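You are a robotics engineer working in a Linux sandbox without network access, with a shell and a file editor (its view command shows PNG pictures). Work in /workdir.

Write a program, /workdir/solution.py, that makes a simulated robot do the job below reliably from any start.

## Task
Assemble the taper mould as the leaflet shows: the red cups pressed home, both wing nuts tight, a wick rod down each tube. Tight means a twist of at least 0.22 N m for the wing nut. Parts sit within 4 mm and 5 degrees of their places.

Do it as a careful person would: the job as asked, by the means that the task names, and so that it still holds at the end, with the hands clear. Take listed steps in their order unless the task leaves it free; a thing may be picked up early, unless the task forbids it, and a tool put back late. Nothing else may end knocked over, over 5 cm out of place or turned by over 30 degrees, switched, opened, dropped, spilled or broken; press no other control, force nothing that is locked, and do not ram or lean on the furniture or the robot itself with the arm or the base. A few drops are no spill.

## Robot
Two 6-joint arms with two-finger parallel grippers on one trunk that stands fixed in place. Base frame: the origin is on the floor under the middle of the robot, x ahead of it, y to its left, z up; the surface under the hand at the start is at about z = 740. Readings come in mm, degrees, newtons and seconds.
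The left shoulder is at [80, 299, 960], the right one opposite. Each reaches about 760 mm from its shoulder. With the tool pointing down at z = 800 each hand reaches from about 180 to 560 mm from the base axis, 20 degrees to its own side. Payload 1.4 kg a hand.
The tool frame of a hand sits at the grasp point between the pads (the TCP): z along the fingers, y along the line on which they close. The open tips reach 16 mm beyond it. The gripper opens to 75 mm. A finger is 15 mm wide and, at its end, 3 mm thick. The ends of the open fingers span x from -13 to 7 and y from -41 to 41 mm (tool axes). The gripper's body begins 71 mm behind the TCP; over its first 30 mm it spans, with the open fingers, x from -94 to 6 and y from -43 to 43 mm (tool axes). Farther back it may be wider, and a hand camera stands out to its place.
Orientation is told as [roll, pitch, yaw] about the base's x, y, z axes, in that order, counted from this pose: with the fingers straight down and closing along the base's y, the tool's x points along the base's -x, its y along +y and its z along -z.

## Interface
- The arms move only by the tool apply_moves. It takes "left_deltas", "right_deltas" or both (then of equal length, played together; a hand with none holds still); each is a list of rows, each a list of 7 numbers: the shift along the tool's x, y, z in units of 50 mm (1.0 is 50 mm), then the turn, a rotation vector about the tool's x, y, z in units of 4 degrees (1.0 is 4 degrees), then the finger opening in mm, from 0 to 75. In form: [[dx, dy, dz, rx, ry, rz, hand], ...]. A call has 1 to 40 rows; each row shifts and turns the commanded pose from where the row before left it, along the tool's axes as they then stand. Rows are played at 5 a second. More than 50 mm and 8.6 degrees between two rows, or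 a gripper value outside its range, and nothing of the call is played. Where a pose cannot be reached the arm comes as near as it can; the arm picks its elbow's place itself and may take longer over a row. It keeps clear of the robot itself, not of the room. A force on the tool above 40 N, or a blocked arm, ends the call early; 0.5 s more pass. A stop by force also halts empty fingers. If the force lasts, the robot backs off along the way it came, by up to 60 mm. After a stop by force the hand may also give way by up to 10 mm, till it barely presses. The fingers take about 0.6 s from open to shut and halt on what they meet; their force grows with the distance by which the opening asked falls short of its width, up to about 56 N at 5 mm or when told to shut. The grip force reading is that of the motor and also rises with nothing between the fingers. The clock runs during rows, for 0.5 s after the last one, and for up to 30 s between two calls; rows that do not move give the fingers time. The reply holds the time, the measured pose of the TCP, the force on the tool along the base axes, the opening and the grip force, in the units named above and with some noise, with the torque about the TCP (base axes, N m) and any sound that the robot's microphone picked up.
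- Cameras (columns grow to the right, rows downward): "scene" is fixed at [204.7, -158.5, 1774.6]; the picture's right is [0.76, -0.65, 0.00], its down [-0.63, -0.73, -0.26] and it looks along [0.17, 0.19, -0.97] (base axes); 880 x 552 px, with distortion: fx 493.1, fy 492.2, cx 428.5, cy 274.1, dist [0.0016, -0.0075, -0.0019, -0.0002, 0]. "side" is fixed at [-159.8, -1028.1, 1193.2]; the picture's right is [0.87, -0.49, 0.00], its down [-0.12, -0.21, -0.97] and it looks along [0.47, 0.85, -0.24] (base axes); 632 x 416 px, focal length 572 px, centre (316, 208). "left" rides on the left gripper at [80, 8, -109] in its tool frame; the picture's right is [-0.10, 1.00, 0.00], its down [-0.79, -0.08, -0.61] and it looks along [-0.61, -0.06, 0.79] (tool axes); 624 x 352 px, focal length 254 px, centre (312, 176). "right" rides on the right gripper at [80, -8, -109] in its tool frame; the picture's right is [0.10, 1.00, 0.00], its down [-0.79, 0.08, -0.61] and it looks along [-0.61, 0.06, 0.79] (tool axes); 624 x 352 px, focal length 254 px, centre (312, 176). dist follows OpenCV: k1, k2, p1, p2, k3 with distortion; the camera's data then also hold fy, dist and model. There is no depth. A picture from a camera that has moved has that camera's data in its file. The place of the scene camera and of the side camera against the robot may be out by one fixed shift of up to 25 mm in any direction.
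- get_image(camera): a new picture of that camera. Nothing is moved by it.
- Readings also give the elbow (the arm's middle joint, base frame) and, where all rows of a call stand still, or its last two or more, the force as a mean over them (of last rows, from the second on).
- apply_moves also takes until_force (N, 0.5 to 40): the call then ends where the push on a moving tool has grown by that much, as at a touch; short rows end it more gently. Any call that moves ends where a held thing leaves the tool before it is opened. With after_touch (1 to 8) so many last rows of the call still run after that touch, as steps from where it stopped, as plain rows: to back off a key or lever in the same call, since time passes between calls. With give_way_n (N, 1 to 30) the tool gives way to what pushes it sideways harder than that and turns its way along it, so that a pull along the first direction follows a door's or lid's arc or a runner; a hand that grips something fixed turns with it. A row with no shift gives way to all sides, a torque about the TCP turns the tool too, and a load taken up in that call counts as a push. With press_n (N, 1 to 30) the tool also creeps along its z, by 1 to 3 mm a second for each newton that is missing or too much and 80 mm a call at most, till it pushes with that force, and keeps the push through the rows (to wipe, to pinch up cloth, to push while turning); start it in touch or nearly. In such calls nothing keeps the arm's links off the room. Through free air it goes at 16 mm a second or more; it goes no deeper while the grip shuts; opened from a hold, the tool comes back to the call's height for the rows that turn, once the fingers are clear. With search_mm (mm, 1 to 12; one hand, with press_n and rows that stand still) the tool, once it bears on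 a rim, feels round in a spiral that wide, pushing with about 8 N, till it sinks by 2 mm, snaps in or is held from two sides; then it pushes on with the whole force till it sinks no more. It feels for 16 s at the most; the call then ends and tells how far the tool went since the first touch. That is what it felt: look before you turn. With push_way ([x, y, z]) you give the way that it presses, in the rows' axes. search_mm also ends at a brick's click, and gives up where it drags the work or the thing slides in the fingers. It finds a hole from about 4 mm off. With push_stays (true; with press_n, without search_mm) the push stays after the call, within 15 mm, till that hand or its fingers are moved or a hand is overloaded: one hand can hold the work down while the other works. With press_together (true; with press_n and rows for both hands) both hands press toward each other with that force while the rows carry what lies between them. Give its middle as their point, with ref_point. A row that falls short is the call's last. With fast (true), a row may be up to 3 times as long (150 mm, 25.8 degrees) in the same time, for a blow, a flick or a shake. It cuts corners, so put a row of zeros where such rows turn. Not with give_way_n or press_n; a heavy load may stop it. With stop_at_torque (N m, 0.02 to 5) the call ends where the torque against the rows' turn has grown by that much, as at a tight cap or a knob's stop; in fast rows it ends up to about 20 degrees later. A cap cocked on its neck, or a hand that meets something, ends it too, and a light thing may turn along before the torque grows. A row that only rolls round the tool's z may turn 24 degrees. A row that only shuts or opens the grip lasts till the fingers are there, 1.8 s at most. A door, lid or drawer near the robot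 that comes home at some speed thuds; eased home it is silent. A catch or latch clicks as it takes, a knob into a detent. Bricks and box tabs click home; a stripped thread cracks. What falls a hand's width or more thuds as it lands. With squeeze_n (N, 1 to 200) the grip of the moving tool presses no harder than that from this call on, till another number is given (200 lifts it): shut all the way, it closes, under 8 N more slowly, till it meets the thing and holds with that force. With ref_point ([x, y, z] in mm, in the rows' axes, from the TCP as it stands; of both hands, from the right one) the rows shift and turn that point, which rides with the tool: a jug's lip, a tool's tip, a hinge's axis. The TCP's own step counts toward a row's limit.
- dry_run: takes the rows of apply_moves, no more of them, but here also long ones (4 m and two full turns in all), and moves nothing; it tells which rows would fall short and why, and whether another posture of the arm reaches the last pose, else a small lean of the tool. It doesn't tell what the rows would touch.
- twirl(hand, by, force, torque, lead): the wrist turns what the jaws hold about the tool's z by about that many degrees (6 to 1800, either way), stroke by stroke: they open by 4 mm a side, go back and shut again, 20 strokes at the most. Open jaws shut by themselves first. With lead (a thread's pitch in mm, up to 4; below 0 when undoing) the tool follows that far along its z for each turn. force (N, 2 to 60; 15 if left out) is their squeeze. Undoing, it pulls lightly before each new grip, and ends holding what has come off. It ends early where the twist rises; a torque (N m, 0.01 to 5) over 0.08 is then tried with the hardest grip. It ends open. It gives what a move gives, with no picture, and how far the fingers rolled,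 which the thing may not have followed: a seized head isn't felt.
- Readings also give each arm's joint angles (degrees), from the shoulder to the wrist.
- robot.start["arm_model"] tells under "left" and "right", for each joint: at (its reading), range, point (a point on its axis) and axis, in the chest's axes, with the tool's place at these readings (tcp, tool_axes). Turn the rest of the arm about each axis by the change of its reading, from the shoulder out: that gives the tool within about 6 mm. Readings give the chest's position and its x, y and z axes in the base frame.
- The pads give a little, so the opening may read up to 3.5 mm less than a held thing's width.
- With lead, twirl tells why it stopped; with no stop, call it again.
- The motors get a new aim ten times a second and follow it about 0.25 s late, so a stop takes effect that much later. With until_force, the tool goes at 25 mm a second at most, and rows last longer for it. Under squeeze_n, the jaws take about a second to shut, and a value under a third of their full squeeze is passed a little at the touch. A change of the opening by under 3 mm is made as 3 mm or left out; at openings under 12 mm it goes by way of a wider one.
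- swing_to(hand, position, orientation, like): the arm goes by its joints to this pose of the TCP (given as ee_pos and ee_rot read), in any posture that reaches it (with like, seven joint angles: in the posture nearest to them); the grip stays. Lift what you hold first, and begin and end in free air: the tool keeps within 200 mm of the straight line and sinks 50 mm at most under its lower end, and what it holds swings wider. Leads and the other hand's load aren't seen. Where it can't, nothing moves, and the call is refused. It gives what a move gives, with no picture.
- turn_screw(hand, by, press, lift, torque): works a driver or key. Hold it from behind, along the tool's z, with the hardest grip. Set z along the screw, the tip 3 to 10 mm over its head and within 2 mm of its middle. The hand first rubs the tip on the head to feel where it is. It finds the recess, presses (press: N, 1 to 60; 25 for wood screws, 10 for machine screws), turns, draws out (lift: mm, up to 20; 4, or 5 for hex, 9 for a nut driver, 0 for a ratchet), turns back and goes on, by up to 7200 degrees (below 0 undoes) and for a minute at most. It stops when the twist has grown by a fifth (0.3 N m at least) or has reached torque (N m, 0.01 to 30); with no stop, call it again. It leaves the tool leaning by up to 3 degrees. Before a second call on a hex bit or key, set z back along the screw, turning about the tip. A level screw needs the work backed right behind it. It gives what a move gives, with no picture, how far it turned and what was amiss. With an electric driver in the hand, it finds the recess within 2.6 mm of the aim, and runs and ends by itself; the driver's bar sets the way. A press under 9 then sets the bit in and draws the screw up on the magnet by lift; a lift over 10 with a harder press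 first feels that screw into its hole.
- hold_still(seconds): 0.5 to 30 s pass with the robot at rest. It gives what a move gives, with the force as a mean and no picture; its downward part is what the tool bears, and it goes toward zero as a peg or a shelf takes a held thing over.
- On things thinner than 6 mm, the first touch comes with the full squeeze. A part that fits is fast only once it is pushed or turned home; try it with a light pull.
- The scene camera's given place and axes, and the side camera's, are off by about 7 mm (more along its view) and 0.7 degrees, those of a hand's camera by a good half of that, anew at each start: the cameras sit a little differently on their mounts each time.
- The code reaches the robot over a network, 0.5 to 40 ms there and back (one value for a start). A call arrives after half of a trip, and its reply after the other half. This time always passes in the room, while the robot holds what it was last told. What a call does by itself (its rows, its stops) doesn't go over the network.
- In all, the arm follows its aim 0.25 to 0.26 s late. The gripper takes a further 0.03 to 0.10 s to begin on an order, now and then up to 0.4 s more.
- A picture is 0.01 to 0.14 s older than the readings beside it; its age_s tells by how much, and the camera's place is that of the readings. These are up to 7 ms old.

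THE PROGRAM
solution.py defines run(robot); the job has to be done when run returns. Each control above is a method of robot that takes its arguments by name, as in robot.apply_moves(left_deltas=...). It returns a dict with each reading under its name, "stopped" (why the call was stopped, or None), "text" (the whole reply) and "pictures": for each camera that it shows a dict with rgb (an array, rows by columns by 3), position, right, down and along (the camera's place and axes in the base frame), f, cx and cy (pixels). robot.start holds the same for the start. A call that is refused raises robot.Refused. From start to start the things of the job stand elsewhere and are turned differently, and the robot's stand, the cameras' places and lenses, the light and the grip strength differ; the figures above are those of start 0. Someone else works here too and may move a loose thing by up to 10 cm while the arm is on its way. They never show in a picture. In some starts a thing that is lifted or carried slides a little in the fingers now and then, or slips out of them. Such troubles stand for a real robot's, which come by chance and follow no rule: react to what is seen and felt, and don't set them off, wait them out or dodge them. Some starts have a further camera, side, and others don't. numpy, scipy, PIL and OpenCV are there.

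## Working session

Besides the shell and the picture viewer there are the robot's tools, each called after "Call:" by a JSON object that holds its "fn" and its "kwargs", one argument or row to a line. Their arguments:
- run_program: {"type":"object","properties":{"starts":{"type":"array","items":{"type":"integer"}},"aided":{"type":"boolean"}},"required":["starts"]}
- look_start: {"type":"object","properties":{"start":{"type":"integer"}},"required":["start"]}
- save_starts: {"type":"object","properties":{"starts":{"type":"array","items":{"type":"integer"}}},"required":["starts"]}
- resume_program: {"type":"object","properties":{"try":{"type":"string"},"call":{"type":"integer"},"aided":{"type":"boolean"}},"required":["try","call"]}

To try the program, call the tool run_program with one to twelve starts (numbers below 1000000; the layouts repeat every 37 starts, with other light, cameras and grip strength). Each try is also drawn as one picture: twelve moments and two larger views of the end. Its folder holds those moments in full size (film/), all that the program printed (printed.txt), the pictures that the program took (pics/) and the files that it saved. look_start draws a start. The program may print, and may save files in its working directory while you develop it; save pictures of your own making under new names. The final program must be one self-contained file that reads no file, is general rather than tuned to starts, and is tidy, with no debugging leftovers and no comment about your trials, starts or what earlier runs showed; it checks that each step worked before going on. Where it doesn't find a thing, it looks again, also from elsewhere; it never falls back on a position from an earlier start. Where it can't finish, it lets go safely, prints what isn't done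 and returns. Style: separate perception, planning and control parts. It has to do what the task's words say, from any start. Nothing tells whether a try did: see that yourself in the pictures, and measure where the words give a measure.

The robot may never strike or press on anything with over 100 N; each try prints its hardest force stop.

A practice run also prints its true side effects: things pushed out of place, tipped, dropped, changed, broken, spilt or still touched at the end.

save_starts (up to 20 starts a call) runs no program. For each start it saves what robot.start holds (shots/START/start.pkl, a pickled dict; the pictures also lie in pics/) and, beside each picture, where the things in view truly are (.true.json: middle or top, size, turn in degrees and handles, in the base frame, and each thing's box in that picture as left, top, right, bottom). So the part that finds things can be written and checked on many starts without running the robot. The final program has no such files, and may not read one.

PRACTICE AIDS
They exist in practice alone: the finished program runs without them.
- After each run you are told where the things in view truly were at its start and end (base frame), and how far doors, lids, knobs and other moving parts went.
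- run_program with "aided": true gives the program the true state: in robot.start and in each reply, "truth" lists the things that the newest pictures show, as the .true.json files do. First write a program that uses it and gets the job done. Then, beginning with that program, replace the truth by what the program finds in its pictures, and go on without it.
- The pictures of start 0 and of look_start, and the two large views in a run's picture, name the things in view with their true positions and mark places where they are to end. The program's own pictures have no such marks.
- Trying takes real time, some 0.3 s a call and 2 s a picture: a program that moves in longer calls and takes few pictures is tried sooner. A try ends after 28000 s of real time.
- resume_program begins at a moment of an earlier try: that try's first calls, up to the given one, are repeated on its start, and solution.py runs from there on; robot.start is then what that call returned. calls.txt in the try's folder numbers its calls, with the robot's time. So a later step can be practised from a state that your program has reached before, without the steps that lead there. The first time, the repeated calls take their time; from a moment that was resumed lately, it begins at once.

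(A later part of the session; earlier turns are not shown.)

```bash
cd /workdir/dev; cat src/m_arm.py; cat src/o_nuts.py; cat src/b_shapes.py
```

```text
# ======================================================================================================
# Control: one arm
# ======================================================================================================

JOINT_STIFFNESS = np.array([80, 80, 80, 10, 10, 10]) * 1e3
JOINT_DRAG = np.array([0.25, 0.7, 0.6, 0.45, 0.42, 0.44]) * DEG
MOST_BIAS, END_MARGIN, MOST_MISS = 1.2 * DEG, 1.0 * DEG, 12.0
ROWS_PER_CALL = 40
MOST_ROWS = 300  # after which the small errors of rows may have added up
ROW_UNITS = np.repeat([50, 4 * DEG], 3)
ROW_GRAIN = np.repeat([0.1, 0.01 * DEG], 3)  # rows in whole steps of this are followed exactly
SHAKE = JOINT_DRAG * (1.6, 1, -1, 1, 1, 1)
PULSE = np.array([0.25, 0.5, 0.7, 0.85, 1, 1, 0.75, 0.5, 0.25, 0])


def check(stopped):
    if stopped:
        raise Interrupted(stopped)


def within_row_limits(start, commands):
    """The joint vectors, with further ones between those that lie too far apart for one row."""
    while True:
        starts = np.r_[start[None], commands[:-1]]
        steps = difference(forward(commands), forward(starts))
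        counts = np.maximum(norm(steps[:, :3]) / 48, norm(steps[:, 3:]) / (8.4 * DEG)).astype(int) + 1
        if counts.max() == 1:
            return commands
        commands = np.concatenate([np.linspace(a, b, count + 1)[1:] for a, b, count in zip(starts, commands, counts)])


class Arm:
    """Moves one arm by its joints, keeps track of what it was last told, and learns where it truly is."""

    def __init__(self, robot, side, board, random):
        self.robot, self.side, self.random, self.sounds = robot, side, random, ""
        self._read(robot.start)
        self.command, self.command_known, self.rows_played = self.joints, False, 0
        self.opening, self.bias = WIDE_OPEN, np.zeros(6)
        picture = robot.start["pictures"][side]
        seat = invert(shoulder_frame(side) @ forward(self.joints)) @ View(picture).camera
        self.model = ArmModel(invert(board) @ shoulder_frame(side), seat)

    def _read(self, reply):
        def reading(name):
            return np.array(reply[f"{self.side}_{name}"], float)

        joints = read_joints(self.side, reading("joint angles"))
        reported = invert(shoulder_frame(self.side)) @ read_pose(reading("ee_pos"), reading("ee_rot"))
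        weights = 1 / np.r_[np.full(3, 0.12), np.full(3, 0.08 * DEG)]
        slopes, gap = jacobian(joints) * weights[:, None], difference(reported, forward(joints)) * weights
        self.joints = joints + np.linalg.solve(slopes.T @ slopes + np.eye(6) / (0.07 * DEG) ** 2, slopes.T @ gap)
        self.moment, self.angles = reading("moment"), reading("joint angles")
        self.width, self.reply = float(reading("gripper_width")), reply
        self.sounds += " ".join(line for line in reply["text"].splitlines() if line.startswith("heard"))

    @property
    def lags(self):
        return self.command - self.joints

    @property
    def tool(self):
        return self.model.tool(self.joints, self.lags)

    def within_range(self, joints):
        """The nearest joint readings at which no joint, as read or as it truly stands, is at its end."""
        errors = self.model.true_joints(joints) - joints
        return np.clip(joints, JOINT_LOW + END_MARGIN - errors.clip(max=0), JOINT_HIGH - END_MARGIN - errors.clip(0))

    def play(self, commands, opening=None, **options):
        """Plays one row for each commanded joint vector. Gives the reason if the robot stopped it early."""
        self.opening = self.opening if opening is None else float(np.clip(opening, 0, WIDE_OPEN))
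        commands = within_row_limits(self.command, self.within_range(np.array(commands)))
        for first in range(0, len(commands), ROWS_PER_CALL):
            rows, frame = [], forward(self.command)
            for goal in forward(commands[first:first + ROWS_PER_CALL]):
                step = (difference(invert(frame) @ goal, np.eye(4)) / ROW_GRAIN).round() * ROW_GRAIN
                frame = frame @ nudged(np.eye(4), step)
                rows.append([*(step / ROW_UNITS).tolist(), self.opening])
            try:
                self._read(self.robot.apply_moves(**{f"{self.side}_deltas": rows}, **options))
            except self.robot.Refused as refusal:
                return str(refusal)
            self.command, self.rows_played = inverse(frame)[0], self.rows_played + len(rows)
            if self.reply["stopped"]:
                self.command, self.command_known = self.joints, False
                return self.reply["stopped"]
            if "out of reach" in self.reply["text"]:
                self.command, self.command_known = self.joints + self.bias, False
        return None

    def rest(self, rows=1, opening=None, **options):
        return self.play([self.command] * rows, opening, **options)

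    def anchor(self):
        """Tells the robot the present pose outright, so that the rows start from a known one. In free air only."""
        frame = shoulder_frame(self.side) @ forward(self.joints)
        joints = self.joints
        try:
            self._read(self.robot.swing_to(hand=self.side, position=pos(frame).tolist(),
                                           orientation=pose_angles(frame).tolist(), like=self.angles.tolist()))
        except self.robot.Refused:
            return
        self.command, self.command_known, self.rows_played = joints, not self.reply["stopped"], 0
        self.bias = np.clip(self.bias, -MOST_BIAS / 2, MOST_BIAS / 2)

    def paced(self, path, speed):
        """Rows along a path of joint vectors, eased at both ends, at about this many mm for each row."""
        path = np.r_[self.command[None], path]
        frames = forward(path)
        steps = difference(frames[1:], frames[:-1])
        lengths = np.max([norm(steps[:, :3]), 290 * norm(steps[:, 3:]), 290 * abs(np.diff(path, axis=0)).max(1)], 0)
        run = np.r_[0, np.cumsum(lengths + 1e-6)]
        count = int(run[-1] / speed) + 2
        pace = np.minimum(1, np.minimum(np.arange(count) + 1, count - np.arange(count)) / 2.5)
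        stations = np.cumsum(pace) / pace.sum() * run[-1]
        return np.stack([np.interp(stations, run, column) for column in path.T], 1)

    def follow(self, path, speed=30.0, opening=None, **options):
        """Moves along a path of joint readings, leading each joint by what its friction holds it back."""
        path = np.r_[self.joints[None], path]
        lead, leads = self.lags - self.bias, []
        for step in np.diff(path, axis=0):
            lead = np.clip(lead + 3 * step, -JOINT_DRAG, JOINT_DRAG)
            leads.append(lead)
        return self.play(self.paced(path[1:] + self.bias + leads, speed), opening, **options)

    def shake(self, path, rocking=SHAKE):
        """Rocks the joints as they go along a path, less and less at its end, so that friction leaves them there."""
        swings = np.r_[np.full(len(path) - 1, 1.6), np.linspace(1.6, 0.6, 7), 0]
        path = np.r_[path, [path[-1]] * 7]
        return self.play(path + (swings * (-1.0) ** np.arange(len(swings))[::-1])[:, None] * rocking)

    def creep(self, tools, point=(0, 0, 0), weight=0.0):
        """Shakes along poses near the present one. The first joint, whose play is the worst, stays where it is.

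        The others make up for it at a point that rides with the tool, and bear down on it with a weight (N).
        Gives the readings that they aimed at.
        """
        joints = self.model.solve(tools)[0]
        slopes = jacobian(self.joints, point) * np.repeat([1, 40], 3)[:, None]
        lack = joints[:, 0] - self.joints[0] - self.model.play(self.lags)[0]
        joints[:, 1:] += lack[:, None] * np.linalg.lstsq(slopes[:, 1:], slopes[:, 0], rcond=None)[0]
        commands = np.c_[np.full(len(joints), self.command[0]), (joints + self.bias)[:, 1:]]
        check(self.shake(commands + self.yielding(-weight * EZ, point), SHAKE * (np.arange(6) > 0)))
        return joints[-1]

    def miss(self, goal, point):
        return norm((carry(self.tool, point) - carry(goal, point)) * (1, 1, 0.5))

    def settle(self, goal, point=(0, 0, 0), tolerance=0.6, tries=4):
        """Brings a point that rides with the tool to its place at the goal pose."""
        for attempt in range(tries):
            aimed = self.model.solve(goal)[0]
            if attempt == 0 and abs(aimed[0] - self.joints[0]) > 0.25 * DEG:
                check(self.shake((aimed + self.bias)[None]))
            else:
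                aimed = self.creep(goal[None], point)
            if self.miss(goal, point) > MOST_MISS:
                raise Interrupted("something is in the hand's way")
            self.bias[1:] += (aimed - self.joints)[1:] * (0.6 if attempt == 0 else 0.4)
            self.bias = np.clip(self.bias, -MOST_BIAS, MOST_BIAS)
            if self.miss(goal, point) < tolerance:
                break

    def sink(self, goal, point=(0, 0, 0), step=2.5):
        """Creeps straight down to a pose."""
        height = max(pos(self.tool)[2] - pos(goal)[2], 0)
        heights = np.linspace(height, 0, int(height / step) + 2)[1:]
        self.creep(shifted(goal, heights[:, None] * EZ), point)

    def dip(self, goal, point, depth):
        """Swings a point of the tool down through its place at a pose, from this far above it to as far below.

        The shoulder alone does it, since one joint keeps to its way better than several do.
        """
        fall = rot(self.model.shoulder()) @ jacobian(self.joints, point)[:3, 1]
        self.settle(shifted(goal, depth * fall / fall[2]), point, tries=3)
        angle = (carry(goal, point)[2] - carry(self.tool, point)[2] - depth) / fall[2] + JOINT_DRAG[1]
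        check(self.play(self.command + np.outer(np.r_[1:7, 6] / 6 * angle, np.arange(6) == 1)))

    def line(self, goal):
        """The joint readings along a straight way of the tool, as far as the arm can follow it."""
        step = difference(goal, self.tool)
        count = int(max(norm(step[:3]), 290 * norm(step[3:])) / 8) + 1
        path, _, stretch = self.model.solve(blend(self.tool, goal, np.arange(count + 1) / count))
        possible = (self.within_range(path) == path).all(1) & (stretch > 0)
        return path[1:max(np.argmin(np.r_[True, possible[1:], False]), 2)]

    def yielding(self, force, point):
        """How far the command has to lead the joints for a point that rides with the tool to exert this force."""
        return force @ rot(self.model.shoulder()) @ jacobian(self.joints, point)[:3] / JOINT_STIFFNESS

    def push(self, force, point, aslant=0.0):
        """Pushes down with a point of the tool for a moment; a little outward too, where that spares the wrist.

        Gives the reason if the robot stopped the push.
        """
        shoulder = self.model.shoulder()
        lever = carry(self.tool, point) - carry(shoulder, chain(self.model.true_joints(self.joints))[0][3])
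        outward = unit((pos(self.tool) - pos(shoulder)) * (1, 1, 0))
        way = np.clip(lever @ outward / -lever[2], 0, aslant) * outward - EZ
        return self.play(self.command + PULSE[:, None] * self.yielding(force * way, point))

    def heard(self, sound):
        """Whether a sound came since it was last asked for."""
        came, self.sounds = sound in self.sounds, self.sounds.replace(sound, "")
        return came

    def picture(self):
        """A view of the hand's camera, with the hand itself hidden, placed by what is known of the arm."""
        picture = self.robot.get_image(camera=self.side)["pictures"][self.side]
        view = View(picture)
        if self.width > WIDE_OPEN - 1 and len(self.model.seat_sightings) < 6:
            fit = locate_seat(picture, self.model.nominal_seat)
            if fit.share > 0.6:
                self.model.learn_seat(fit.frame, fit.information)
        view.camera = self.model.seat()
        view.hide(finger_pieces(self.width), 5)
        view.hide(HAND_BODY, 16)
        view.camera = self.model.camera(self.joints, self.lags)
        return view

    def locate(self, view):
        """Finds from the board where the camera of the latest view truly was. Tells whether that is known well."""
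        doubt = self.model.camera_doubt(self.joints, self.lags)
        fit = locate_camera(view, doubt, self.random)
        if fit.surprise > 60 or fit.found < 0.45 * fit.sought - 8:
            fit = max(fit, locate_camera(view, doubt + spread(12, 3), self.random), key=lambda f: f.found)
            if fit.found < max(100, 0.65 * fit.sought):
                return False
        if fit.found < np.clip(0.7 * fit.sought, 20, 50):
            return np.trace(doubt[:3, :3]) < 4 ** 2
        self.model.learn(self.joints, self.lags, fit.frame, fit.information)
        view.camera = fit.frame
        return True
# ======================================================================================================
# Control: tightening a wing nut
# ======================================================================================================

SEATING_TORQUE, FINAL_TORQUE = 0.15, 0.48  # N m; the final one is as read, with the wrist's own friction
MOST_STROKES = 22
MOST_TRIM = 5.0


class NutTurner:
    """Runs a nut down its stud in half turns, and tightens it."""

    def __init__(self, hand, nut, plan):
        self.hand, self.arm, self.nut, self.plan = hand, hand.arm, nut, plan
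        self.trim = 0.0  # how much higher than the nut the hand has to aim

    @property
    def roll(self):
        return self.plan.roll(self.arm.tool)

    def joints(self, rolls, lift):
        return self.arm.model.solve(self.plan.tools(pos(self.nut.frame) + (lift + self.trim) * EZ, rolls))[0]

    def sweep(self, roll, lift, **options):
        rolls = np.linspace(self.roll, roll, int(abs(roll - self.roll) / (5 * DEG)) + 2)[1:]
        return self.arm.follow(self.joints(rolls, lift), 34, **options)

    def note_turn(self, angle):
        x, y, height = pos(self.nut.frame)
        height = max(height + THREAD_PITCH * angle / (2 * np.pi), THREAD_END)
        self.nut.frame = pose(about(EZ, angle) @ rot(self.nut.frame), (x, y, height))

    def trim_height(self):
        """Learns how far off the hub's height the fingers come to rest, and lowers them if they would slip off it."""
        tool = self.plan.tools(pos(self.nut.frame), self.roll)
        excess = (carry(self.arm.tool, FINGERTIPS) - carry(tool, FINGERTIPS))[2]
        self.trim = np.clip(self.trim - 0.5 * (excess - 0.5), -MOST_TRIM, MOST_TRIM)
        if excess > 2.5:
            self.arm.sink(shifted(tool, (self.trim - 1) * EZ), FINGERTIPS)

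    def wrench(self):
        """Turns on in small steps with the hardest grip. Tells whether the nut became tight."""
        self.hand.shut(200)
        for roll in np.arange(self.roll, -SWEEP - 12 * DEG, -4 * DEG)[1:]:
            check(self.arm.play([self.joints(roll, -1.0) + self.arm.bias] * 3))
            if self.arm.moment[2] > FINAL_TORQUE:
                return True
        return False

    def stroke(self, squeeze):
        """Grips the nut, turns it as far as the wrist goes and lets go. Tells whether it is tight."""
        arm = self.arm
        self.trim_height()
        if self.hand.shut(squeeze) < 10:
            arm.rest(opening=WING_ROOM)
            raise Interrupted("the fingers missed the nut on its stud")
        start, by_wings = self.roll, arm.width > 30
        stopped = self.sweep(-SWEEP + 5 * DEG, -1.5, stop_at_torque=SEATING_TORQUE)
        slipped = arm.width < 10
        tight = bool(stopped) and not (slipped or by_wings) and self.wrench()
        self.note_turn(self.roll - start + (arm.width > 30) * np.pi / 2)
        check(arm.rest(opening=WING_ROOM))
        if slipped:
            raise Interrupted("the fingers slipped off the nut on its stud")
        return tight

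    def run(self):
        arm, nut, plan = self.arm, self.nut, self.plan
        self.hand.hover(plan.tools(pos(nut.frame), plan.first_roll(nut)), 25.0, WING_ROOM)
        self.hand.workspace.confirm(nut, self.hand.observe())
        if abs(plan.first_roll(nut) - self.roll) > 10 * DEG:
            check(self.sweep(plan.first_roll(nut), 25.0))
        tool = plan.tools(pos(nut.frame), plan.first_roll(nut))
        arm.settle(shifted(tool, 16 * EZ), FINGERTIPS, tolerance=1.0, tries=2)
        arm.sink(shifted(tool, -1 * EZ), FINGERTIPS, step=3.0)
        for count in range(MOST_STROKES):
            if self.stroke(12 if count < 2 else 25):
                break
            check(self.sweep(plan.first_roll(nut), 0.5))
        else:
            raise Interrupted("the nut doesn't get tight")
        self.hand.rise(30)
        nut.frame[2, 3] = THREAD_END
        self.hand.workspace.confirm(nut, self.hand.observe())
        nut.fast = nut.frame[2, 3] < THREAD_END + 3
# ======================================================================================================
# Shapes: the board, the parts and the hand, as convex pieces given by their vertices
# ======================================================================================================


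def cylinder(radius, low, high, centre=(0, 0), sides=32):
    ring = radius * heading(np.arange(sides) * 2 * np.pi / sides) + (*centre, 0)
    return np.r_[ring + low * EZ, ring + high * EZ]


def slab(outline, thickness):
    """A flat piece with this outline in x and z."""
    return np.array([(x, y, z) for x, z in outline for y in (-thickness / 2, thickness / 2)], float)


def mirrored(outline):
    return [(-x, z) for x, z in outline]


def faces(piece):
    """The planes round a piece; a point's height over them is negative inside."""
    return np.unique(ConvexHull(piece).equations.round(4), axis=0)


def skin(pieces, step):
    """Points that lie about a step apart just under the surface."""
    points = []
    for piece in pieces:
        low, high, planes = piece.min(0), piece.max(0), faces(piece)
        counts = np.ceil((high - low) / step)
        inner = np.stack(grid(*(a + (np.arange(n) + 0.5) * (b - a) / n for a, b, n in zip(low, high, counts))), 1)
        height = (inner @ planes[:, :3].T + planes[:, 3]).max(1)
        points.append(inner[(height <= 0) & (height > -step)])
    return np.concatenate(points)


def wireframe(pieces, step):
    """Points along the edges of the pieces, at most a step apart."""
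    points = []
    for piece in pieces:
        hull = ConvexHull(piece)
        for face, (triangle, neighbours) in enumerate(zip(hull.simplices, hull.neighbors)):
            for corner, other in enumerate(neighbours):
                if other > face and norm(hull.equations[face] - hull.equations[other]) > 1e-6:
                    a, b = piece[np.delete(triangle, corner)]
                    points.append(np.linspace(a, b, int(norm(b - a) / step) + 2))
    return np.unique(np.concatenate(points).round(2), axis=0)


def bounds(pieces, margin=0.0):
    return np.array([(piece.min(0) - margin, piece.max(0) + margin) for piece in pieces]).reshape(-1, 2, 3)


TABLE_TOP, MAT_TOP, BASE_TOP, BLOCK_TOP, POST_TOP, STUD_TOP = 740.0, 753.0, 767.0, 777.0, 845.0, 871.0
TUBE_TOP = 867.0
THREAD_START, THREAD_END, THREAD_PITCH = 866.0, 858.3, 1.25  # heights of a nut's hub
SOCKETS, STUDS, RACK_HOLES = (-78.0, -26.0, 26.0, 78.0), (-132.0, 132.0), (-96.0, -26.0, 44.0, 116.0)
BOARD = corners((-150, -380, TABLE_TOP), (170, 380, MAT_TOP))
MAT = corners((-145, -375, TABLE_TOP), (165, 375, MAT_TOP - 0.8))
BASE = corners((-39.6, -149.6, MAT_TOP), (39.6, 149.6, BASE_TOP - 0.8))
BLOCK = corners((-28, -110, BASE_TOP), (28, 110, BLOCK_TOP))
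RACK = corners((-114.7, -333, MAT_TOP), (129.7, -307, 798))
RESTS = [corners((94, y - 5, MAT_TOP), (160, y + 5, 767)) for y in (-102, 102)]
PEGS = [(x, 320, 8.5, 772) for x in (-95, -25, 45, 115)] + [(x, -225, 3, 762) for x in (-39, 59)]
POSTS = [cylinder(radius, BASE_TOP, top, (0, y), 12) for y in STUDS for radius, top in ((8, POST_TOP), (4, STUD_TOP))]

# Colour contrasts: weights of log R, G, B whose sum is lower on the thing than round it.
GREEN, OFF_GREEN, RED, BLUE = (2, -2, 0), (-1, 2, -1), (-1, 1, 0), (1, 0, -1)
BRASS, WOOD, DARK, BRIGHT = (-0.5, -0.5, 1), (-2, 2, 0), (0.4, 0.4, 0.4), (0, 0, -0.8)
LIT_WOOD, HOLE_IN_WOOD, MIRROR = (-0.8, 0, 0), (0.8, 0, 0), (0, 0, -1.2)


@dataclass(eq=False)
class Kind:
    """A kind of part. Its z is the axis that points up in the finished mould."""

    name: str
    count: int
    colour: tuple
    pieces: list
    rests: list  # the directions of the part that can point up when it lies on something level
    round: bool = False  # alike at any turn about z; the others are alike after half a turn
    grain: float = 3.0  # the size of the smallest features that tell its pose
    coloured: float = 0.94  # the share of its width that shows its colour; a tube's sides mirror the table
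    stout: int = None  # how many of its pieces, from the first on, are more than a wire

    def __post_init__(self):
        self.vertices = np.concatenate(self.pieces)
        shown = [piece * (self.coloured, self.coloured, 1) for piece in self.pieces[:self.stout]]
        self.skin = skin(shown, 0.7 * self.grain).astype(np.float32)
        self.wires = wireframe(self.pieces, 6).astype(np.float32)
        self.body = wireframe(self.pieces[:self.stout], 6)
        self.middle = self.skin.mean(0)
        self.radius = norm(self.body - self.middle).max()


@dataclass(eq=False)
class Part:
    kind: Kind
    frame: np.ndarray
    views: list = field(default_factory=list)  # the latest pictures that show it where it is
    place: int = None  # the number of its place, once it is in the mould
    sharp: bool = False  # whether its pose has been fitted to these views
    assurance: float = 0.0  # how sure it is which end of a cup is the open one, up to 1
    clarity: float = 1.0  # the share of its outline that the views show where it was fitted
    fast: bool = False  # whether a cup has been pressed home, a nut tightened, or a rod put in for good
    checked: bool = False  # whether it has been seen in its place since it was last handled
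    doubts: int = 0  # how many looks in a row have left it in doubt, or shown it sitting awry in its place

    @property
    def slack(self):
        return self.place is not None and self.kind in (CUP, NUT, ROD) and not self.fast

    @property
    def doubtful(self):
        """A patch of the table's wood may pass for a nut by its colour, but not by its outline."""
        return self.kind is NUT and self.place is None and self.clarity < 0.45

    @property
    def ambiguous(self):
        """Whether it is a lying cup whose open end isn't known yet."""
        return self.kind is CUP and self.assurance < 0.5 and self.tilt > 20 * DEG

    @property
    def middle(self):
        return carry(self.frame, self.kind.middle)

    @property
    def pieces(self):
        return [carry(self.frame, piece) for piece in self.kind.pieces]

    @property
    def tilt(self):
        return angle_between(axis_of(self.frame), EZ)

    def overlap(self, other):
        """The share of this part that lies inside another."""
        points = carry(invert(other.frame) @ self.frame, self.kind.skin)
        heights = [(points @ planes[:, :3].T + planes[:, 3]).max(1) for planes in map(faces, other.kind.pieces)]
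        return (np.min(heights, 0) < 1).mean()


WING = [(7.9, -2.9), (14.9, 0.2), (18.95, 8.1), (17, 15.4), (11.7, 14.2), (7.3, 6.2)]
HUB = np.r_[cylinder(8.4, -5.3, 0, sides=20)[:20], cylinder(7.2, 0, 6.3, sides=20)[20:]]
FLAG, FLAG_TAB = [(14.9, -7), (14.9, 4.6), (9, 10.65)], [(10.6, -7), (4.9, -14.3)]
PLATE_OUTLINE = [(i * x, j * y) for x, y in ((150, 17), (145, 22)) for i in (-1, 1) for j in (-1, 1)]

CUP = Kind("cup", 4, RED, [cylinder(16, -15, 15)], [EZ, EX], round=True)
TUBE = Kind("tube", 4, BRIGHT, [cylinder(12, -41, 41)], [EZ, EX], round=True, coloured=0.65)
PLATE = Kind("guide plate", 1, BRIGHT, [np.array([(x, y, z) for x, y in PLATE_OUTLINE for z in (-4.0, 4.0)])], [EZ],
             grain=8.0, coloured=1.0)
NUT = Kind("wing nut", 2, BRASS, [HUB, slab(WING, 3.1), slab(mirrored(WING), 3.1)],
           unit([EZ, (0, 0.875, -0.485), (0.27, 0.96, -0.09), (-0.27, 0.96, -0.09)]), grain=2.0, coloured=1.0)
ROD = Kind("wick rod", 4, BLUE, [slab(FLAG + mirrored(FLAG), 5.5), slab(FLAG_TAB + mirrored(FLAG_TAB), 5),
                                 cylinder(1.5, -103.3, -14, sides=8)], unit([EY, (1, 0, 0.14)]), grain=2.0, stout=2)
KINDS = (PLATE, CUP, ROD, NUT, TUBE)
ORDER = (CUP, TUBE, PLATE, NUT, ROD)  # as on the leaflet
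PLACES = {
    CUP: [pose(position=(0, y, BASE_TOP + 15)) for y in SOCKETS],
    TUBE: [pose(position=(0, y, 826.0)) for y in SOCKETS],
    PLATE: [pose(about(EZ, np.pi / 2), (0, 0, POST_TOP + 4))],
    NUT: [pose(position=(0, y, THREAD_START)) for y in STUDS],
    ROD: [pose(position=(0, y, 874.0)) for y in SOCKETS],
}

# A finger by its levels from the tip on: z, the x of its back, its thickness. Its front is flat.
FINGER_LEVELS = ((16, -3, 2.5), (12.5, -7.5, 3), (-12, -30, 7.5), (-50, -64, 25), (-71, -88, 25))
FINGER_FRONT = 6.0
FINGER_PAD = np.array([(x, 0, z) for z, back, _ in FINGER_LEVELS[:3] for x in (back, FINGER_FRONT)])
FINGER_OUTLINE = np.array([(6.18, 21.56, -46), (6.09, 7.54, -12.35), (5.8, 2.94, 14.57), (5.3, 0.35, 16.48),
                           (-7.43, -0.46, 12.56), (-44.06, 1.66, -28)])
HAND_BODY = [corners((-94, -43, -90), (6, 43, -68)), cylinder(32, -196, -90, (-44, 0), 10)]
WIDE_OPEN = 75.0


def finger_pieces(opening):
    return [np.array([(x, side * (opening / 2 + y), z) for z, back, thickness in levels
                      for x in (back, FINGER_FRONT) for y in (0, thickness)])
            for side in (1, -1) for levels in (FINGER_LEVELS[:3], FINGER_LEVELS[2:])]


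def hand_pieces(opening):
    return finger_pieces(opening) + HAND_BODY


def camera_pieces(seat):
    housing = carry(seat, corners((-14, -14, -26), (14, 14, 1)))
    return [housing, np.r_[corners((-20, -7, -124), (-18, 7, -108)), carry(seat, corners((-7, 0, -26), (7, 8, -12)))]]


PLATFORM = corners((-250, -420, 810), (160, 420, 893))


def link_pieces(shoulder, points):
    """Rough boxes round the arm's links, from the points of its joints."""
    cube, joints = corners((-38, -38, -38), (38, 38, 38)), carry(shoulder, points)
    return [np.r_[cube + a, cube + b] for a, b in zip(joints[1:4], joints[2:5])] + [1.6 * cube + joints[4]]
```

```bash
cd /workdir/dev; cat harness.py; cat full.py; cat drop.py; cat r5.py; cat t99.py; ls /workdir; ls /workdir/tries 2>/dev/null | tail -30
```

```text
"""dev harness: logging, checkpoints, truth comparison"""
import gzip,sys,pickle,time,os,traceback,functools
sys.path.insert(0,'/workdir/dev')
import importlib.util,shutil
if not os.path.exists('mould.py') and os.getcwd()!='/workdir': shutil.copy('/workdir/dev/mould.py','mould_used.py')
import mould
from mould import *
cv2.setNumThreads(1)
np.set_printoptions(precision=1,suppress=True,linewidth=220)
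NAME={'cup':CUP,'tube':TUBE,'nut':NUT,'rod':ROD,'plate':PLATE}
KN={k.name:k for k in KINDS}
Kind.__reduce__=lambda self:(kind_named,(self.name,))
def kind_named(n): return KN[n]
class St: cap=3000; calls=0; t=0; truth=[]; base=None; log=None; rec=[]; nv=0; job=None
def log(*a):
    if St.log is None: St.log=open('log.txt','w')
    print(f'{St.calls:4d} {St.t:4.0f}',*a,file=St.log,flush=True)
class Spy:
    def __init__(s,r): s.r=r; s.start=r.start; s.Refused=r.Refused; s.note(r.start)
    def note(s,rep):
        St.t=rep.get('t',St.t) or St.t
        T=rep.get('truth')
        if T is not None and St.base is not None:
            T=T['things'] if isinstance(T,dict) else T
            St.truth=[(next((k for n,k in NAME.items() if n in t['name']),None),np.array(t['centre'])-St.base,t['yaw'],t['tilt']) for t in T]
    def __getattr__(s,n):
        if n=='r': raise AttributeError
        f=getattr(s.r,n)
        def g(**k):
            rep=f(**k); St.calls+=1; s.note(rep)
            snd=[l for l in rep['text'].split('\n') if l.startswith('heard')]
            snd+=[l[:150] for l in rep['text'].split('\n') if 'reach' in l or 'short' in l]
            if St.t>St.cap: raise RuntimeError('time cap')
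            if snd or rep.get('stopped'): log('   !!',rep.get('stopped') or '',*snd)
            return rep
        return g
    def __reduce__(s): return (int,(0,))
def centre(kind,frame): V=kind.vertices; return carry(frame,(V.min(0)+V.max(0))/2)
def vs_truth(kind,frame):
    c=centre(kind,frame); L=[t for t in St.truth if t[0] is kind]
    s=f'{kind.name.split()[-1]} {c} tilt {angle_between(axis_of(frame),EZ)/DEG:.0f}'
    if L:
        t=min(L,key=lambda t:norm(t[1]-c))
        if norm(t[1]-c)<40: s+=f' err {c-t[1]} ttilt {t[3]} tyaw {t[2]:.0f}'
    return s
def state(a):
    return f'tcp {pos(a.tool)} sl {slant(a.tool)/DEG:.0f} F {a.force} M {(a.moment*100).round().astype(int)} w {a.width} g {a.reply[a.side+"_finger_force"]:.0f}'
def safe(f,*a,**k):
    try: f(*a,**k)
    except Exception as e: log('LOGERR',repr(e))
def wrap(cls,name,after=None,before=None):
    if not hasattr(cls,name): return
    f=getattr(cls,name)
    @functools.wraps(f)
    def g(self,*a,**k):
        if before: safe(before,self,*a,**k)
        t0=time.process_time(); r=f(self,*a,**k); St.cpu=time.process_time()-t0
        if after: safe(after,self,r,*a,**k)
        return r
    setattr(cls,name,g)
def held(h): return ' held '+vs_truth(h.part.kind,h.arm.tool@invert(h.grip)) if h.part else ''
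def after_observe(h,v,*a,**k):
    if v is None: log('  LOOK FAILED'); return
    f=St.fit; v.held=St.held; s=f'  look{St.nv} {h.arm.side[0]} '+(f'{f.found}/{f.sought} s{f.surprise:.0f} m{pos(v.camera@invert(h.arm.model.seat()))-pos(h.arm.tool)}' if f else '')+f' cpu{St.cpu:.1f}'
    if h.part and hasattr(v,'held'): s+=f' hf {v.held.found}/{v.held.sought} s{v.held.surprise:.0f} d{difference(v.held.frame,invert(h.grip))/[1,1,1,DEG,DEG,DEG]}'+held(h)
    log(s+' n='+''.join(str(len(h.workspace.loose(k))) for k in(CUP,TUBE,PLATE,NUT,ROD)))
    os.makedirs('views',exist_ok=True)
    w=copy.copy(v); w.likenesses={}; w.rgb=cv2.imencode('.png',v.rgb)[1]; w.free=cv2.imencode('.png',v.free)[1]
    w.side,w.width,w.seat,w.tool,w.truth=h.arm.side,h.arm.width,h.arm.model.seat(),h.arm.tool,St.truth
    w.hold=(h.part.kind,h.grip) if h.part else None; w.parts=[(p.kind,p.frame,p.place) for p in h.workspace.parts]
    pickle.dump(w,open(f'views/{St.nv:03d}.pkl','wb')); St.nv+=1
def load_view(path):
    w=pickle.load(open(path,'rb')); w.rgb=cv2.imdecode(w.rgb,1); w.free=cv2.imdecode(w.free,0); return w
def after_play(a,r,*x,**k): St.rec.append((St.calls,St.t,a.side,a.command,a.joints,a.bias.copy(),a.force,a.moment,a.width,a.tool))
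def checkpoint(job,*a,**k):
    if not St.ck: return
    os.makedirs('ck',exist_ok=True)
    for h in job.hands.values(): h.arm.reply={k:v for k,v in h.arm.reply.items() if k!='pictures'}
    with gzip.open(f'ck/{St.calls}.pkl','wb',compresslevel=1) as f: f.write(pickle.dumps((job,St.calls,St.base)))
    log('checkpoint',St.calls)
St.ck=True
View.__getstate__=lambda v:{**v.__dict__,'likenesses':{}}
def load_ck(path):
    b=open(path,'rb').read(); job,c,base=pickle.loads(gzip.decompress(b) if b[:2]==b'\x1f\x8b' else b); W=job.workspace
    if not hasattr(job.planner,'used_rests'):
        job.planner.used_rests=[]
        for h in job.hands.values(): h.place=None; h.failures=0; h.arm.sounds=''
        for p in W.parts: p.fast=p.__dict__.get('tight',False) or (p.kind is CUP and p.place is not None)
    if not hasattr(W,'lost'): W.lost={}; W.held=next((h.part for h in job.hands.values() if h.part),None); job.unsurveyed=[]
    if not hasattr(job,'first_looks'):
        job.first_looks=[]
        for h in job.hands.values(): h.arm.rows_played=0; h.arm.angles=np.array(h.arm.reply[h.arm.side+'_joint angles'])
    if not hasattr(W,'sought'): W.sought=None
    for p in W.parts:
        if 'checked' not in p.__dict__ and p.place is not None: p.checked=True; p.fast=p.fast or p.kind is ROD
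    return job,c,base
def go(job,begin=False,kinds=ORDER):
    try:
        mould.ORDER=tuple(kinds); job.work(); done=not any(job.left(k) for k in kinds); job.end(); log('DONE' if done else 'NOT DONE'); print('done',done)
    except Exception as e:
        log(traceback.format_exc()); print(repr(e))
    inventory(job); finish()
def resume(robot,path):
    job,St.calls,St.base=load_ck(path); job.robot=Spy(robot)
    for h in job.hands.values(): h.arm.robot=job.robot
    return job
def finish(): pickle.dump(St.rec,open('rec.pkl','wb')); log('cpu',round(time.process_time()))
def record(name,slot):
    f=getattr(mould,name)
    def g(*a,**k):
        r=f(*a,**k); setattr(St,slot,r); return r
    setattr(mould,name,g)
St.fit=St.held=None
Arm.force=property(lambda a:np.array(a.reply[a.side+'_wrist_force']))
def install():
    record('locate_camera','fit'); record('fit_held','held')
    wrap(Arm,'anchor',lambda a,r:log('  anchored',a.side,a.command_known,a.lags/DEG),lambda a:log('  anchoring',a.rows_played,a.lags/DEG,a.bias/DEG))
    wrap(Hand,'observe',after_observe); wrap(Arm,'play',after_play)
    wrap(Arm,'settle',lambda a,r,g,p=(0,0,0),**k:log('  settled',carry(a.tool,p)-carry(g,p),state(a)))
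    wrap(Arm,'sink',lambda a,r,g,p=(0,0,0),*x,**k:log('  sunk',carry(a.tool,p)-carry(g,p),state(a)))
    wrap(Hand,'grasp',lambda h,r,p:log(' took',state(h.arm)),lambda h,p:log('TAKE',p.side,vs_truth(p.part.kind,p.part.frame),f'cost {p.cost:.1f} slant {slant(p.tool)/DEG:.0f} open {p.opening:.0f}'))
    wrap(Planner,'revised',lambda P,r,p,b:log('  revised',vs_truth(p.part.kind,p.part.frame)))
    wrap(Planner,'plan_taking',lambda P,r,*a,**k:log(f'planned cpu{St.cpu:.1f} {r.cost:.1f}'))
    wrap(Planner,'plan_putting',lambda P,r,s,p,g,*a:log(f' PUT {r.place}{"" if r.for_good else "w"} cost {r.cost:.1f} cpu{St.cpu:.1f}',*( (pos(r.goal),f'slant {slant(r.goal@g)/DEG:.0f}') if r.goal is not None else ())))
    wrap(Planner,'plan_riddance',lambda P,r,s,p,g:log(f' RIDDANCE cost {r.cost:.1f}',pos(r.goal),f'slant {slant(r.goal@g)/DEG:.0f}'))
    wrap(Hand,'holds_back',lambda h,r,g:log('  holds back',r,state(h.arm)))
    wrap(Hand,'press_home',lambda h,r,*a,**k:log('  pressed',state(h.arm)))
    wrap(Hand,'twist_down',lambda h,r,g,l,w:log(f'  twisted {w} h {h.height_over(g):.1f}',r,(carry(h.arm.tool,h.foot())-pos(g))[:2]),lambda h,g,l,w:log(f'  at h {h.height_over(g):.1f}') if h.height_over(g)>l else None)
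    wrap(Hand,'stir',lambda h,r,g,rad:log('  stirred',rad,f'{h.height_over(g):.1f}',state(h.arm)))
    wrap(Job,'inspect',lambda j,r,p,*a,**k:log(' inspected',p))
    wrap(Workspace,'_shown_in_place',lambda W,r,p,v:log(f'  confirm {p.kind.name} yaw {yaw_of(p.frame)/DEG:.0f} ev '+' '.join('%.2f'%x for x in r),vs_truth(p.kind,p.frame)) if p in W.parts or min(r)>.4 else None)
    wrap(Arm,'push',lambda a,r,f,*x,**k:log('  pushed',f,state(a)))
    def conf(W,r,p,v):
        if hasattr(p,'check'):
            (sh,q),f=p.check; log(f'  confirm {p.kind.name} yaw {yaw_of(f.frame)/DEG:.0f} ev {sh:.2f} {q:.2f} fit {f.found}/{f.sought} d{difference(f.frame,p.frame)/[1,1,1,DEG,DEG,DEG]}',vs_truth(p.kind,p.frame))
    wrap(Workspace,'lose',None,lambda W,p:log('  LOSE',vs_truth(p.kind,p.frame)))
    wrap(Job,'search',lambda j,r,k:log(' searched',k.name,'missing',j.workspace.missing(k)),lambda j,k:log('SEARCH',k.name))
    wrap(Planner,'plan_turning',lambda P,r,n:log(f'TURN {r.side} lean {r.lean/DEG:.0f} cost {r.cost:.1f}'))
    wrap(NutTurner,'stroke',lambda t,r,s:log('  stroke',r,f'roll {t.roll/DEG:.0f} yaw {yaw_of(t.nut.frame)/DEG:.0f}',vs_truth(NUT,t.nut.frame),f'tcpz {pos(t.arm.tool)[2]:.1f}'))
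    wrap(NutTurner,'wrench',lambda t,r:log('  wrenched',r,state(t.arm)),lambda t:log('  wrench',state(t.arm)))
    wrap(Job,'step',lambda j,r,k:checkpoint(j)); wrap(Job,'recover',lambda j,r,k:checkpoint(j))
    mould.print=lambda *a:log('INTERR' if 'again' in str(a[0]) else 'SAYS',*a,*([] if sys.exc_info()[0] in (None,Interrupted) else ['UNFORESEEN',traceback.format_exc()]))
    wrap(Hand,'let_go',lambda h,r,*a,**k:log('  let go',vs_truth(r.kind,r.frame),state(h.arm)))
def spy(robot):
    T=robot.start.get('truth')
    if T is not None:
        T=T['things'] if isinstance(T,dict) else T
        c=[t for t in T if t['name']=='guide plate'][0]['centre']; St.base=np.array([c[0]-127,c[1],0.])
    return Spy(robot)
def inventory(job):
    for p in job.workspace.parts: log('   *',p.place,vs_truth(p.kind,p.frame))
import sys
sys.path.insert(0,'/workdir/dev')
from harness import *
install()
def run(robot):
    robot=spy(robot)
    go(Job(robot,look_for_board(robot)),True)
import sys
sys.path.insert(0,'/workdir/dev')
from harness import *
install()
St.cap=2500
class D: left={PLATE:3}; togo=None; job=None; rng=None
wrap(Hand,'take',None,lambda h,p:arm_drop(h,p))
def arm_drop(h,p):
    k=p.part.kind; D.togo=None
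    if D.left.get(k,0)>0 and p.part.place is None: D.togo=D.rng.uniform(12,230 if D.left[k]==1 else 130)
plain=Arm.play
def play(arm,commands,opening=None,**o):
    h=D.job.hands[arm.side]
    if D.togo is not None and h.part and len(commands)>3 and sys._getframe(1).f_code.co_name=='follow':
        commands=np.array(commands); P=pos(forward(np.r_[arm.command[None],commands])); run=np.cumsum(norm(np.diff(P,axis=0)))
        if run[-1]>D.togo:
            k=int(np.searchsorted(run,D.togo)); D.togo=None; D.left[h.part.kind]-=1
            if k: plain(arm,commands[:k],opening,**o)
            log('DROP',vs_truth(h.part.kind,arm.tool@invert(h.grip)))
            w=arm.width; plain(arm,np.r_[commands[k:k+2],[commands[k:k+2][-1]]*3],w+12); plain(arm,[arm.command]*5,0)
            return 'dropped on purpose'
        D.togo-=run[-1]
    return plain(arm,commands,opening,**o)
Arm.play=play
wrap(Workspace,'refit_plate',lambda W,r,p,v:log(' refit',vs_truth(PLATE,p.frame),f'yaw {yaw_of(p.frame)/DEG:.0f} share {p.clarity:.2f} cpu{St.cpu:.1f}'))
wrap(NutTurner,'trim_height',lambda t,r:log(f'  trim {t.trim:.1f}'))
def run(robot):
    robot=spy(robot); D.rng=np.random.default_rng(int(abs(robot.start['left_ee_pos'][0])*10))
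    D.job=Job(robot,look_for_board(robot))
    go(D.job,True,kinds=(CUP,TUBE,PLATE,NUT))
import sys
sys.path.insert(0,'/workdir/dev')
from harness import *
install()
RUN='/workdir/runs/039_start159'
def truths(tag):
    log(tag,*[f'{t[0].name[:5]} {t[1]} t{t[3]};' for t in St.truth if t[0] in(PLATE,TUBE)])
def run(robot):
    job=resume(robot,RUN+'/ck/418.pkl'); St.calls=439; St.ck=False
    h=job.hands['right']; a=h.arm; a._read(robot.start)
    r=[x for x in pickle.load(open(RUN+'/rec.pkl','rb')) if x[0]==439][0]; a.command,a.bias=r[3],r[5]
    goal=PLACES[PLATE][0]
    def look(tag):
        h.observe(); job.robot.get_image(camera='scene'); truths(tag); log('   ',state(a))
    look('stuck')
    for f in (8,14):
        a.push(f,h.foot()); look(f'pushed {f}')
    a.rest(opening=54); a.rest(3); look('opened')
import glob,re,pickle,numpy as np
np.set_printoptions(precision=1,suppress=True,linewidth=220)
for run in sorted(glob.glob('/workdir/runs/03[57]_start*')):
    cur=None
    for l in open(run+'/log.txt'):
        m=re.search(r'TURN (\w+) lean (\d+)',l)
        if m: cur=[m[1][0],m[2],[],0,None]
        if cur is None: continue
        if 'sunk' in l and cur[4] is None: cur[4]=re.search(r'sunk \[(.*?)\]',l)[1].split()[2]
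        if 'left the tool' in l: cur[3]+=1
        m=re.search(r'stroke (\w+) .* nut \[(.*?)\] .*err \[(.*?)\].*tcpz ([\d.]+)',l)
        if m: cur[2].append(float(m[4])-(float(m[2].split()[2])-float(m[3].split()[2])))
        if (m and m[1]=='True') or 'INTERR' in l: print(run[-3:],cur[0],cur[1].rjust(2),'sunk',cur[4],'slips',cur[3],np.array(cur[2]).round().astype(int)); cur=None
dev
pics
runs
shots
solution.py
start0
tmp
```

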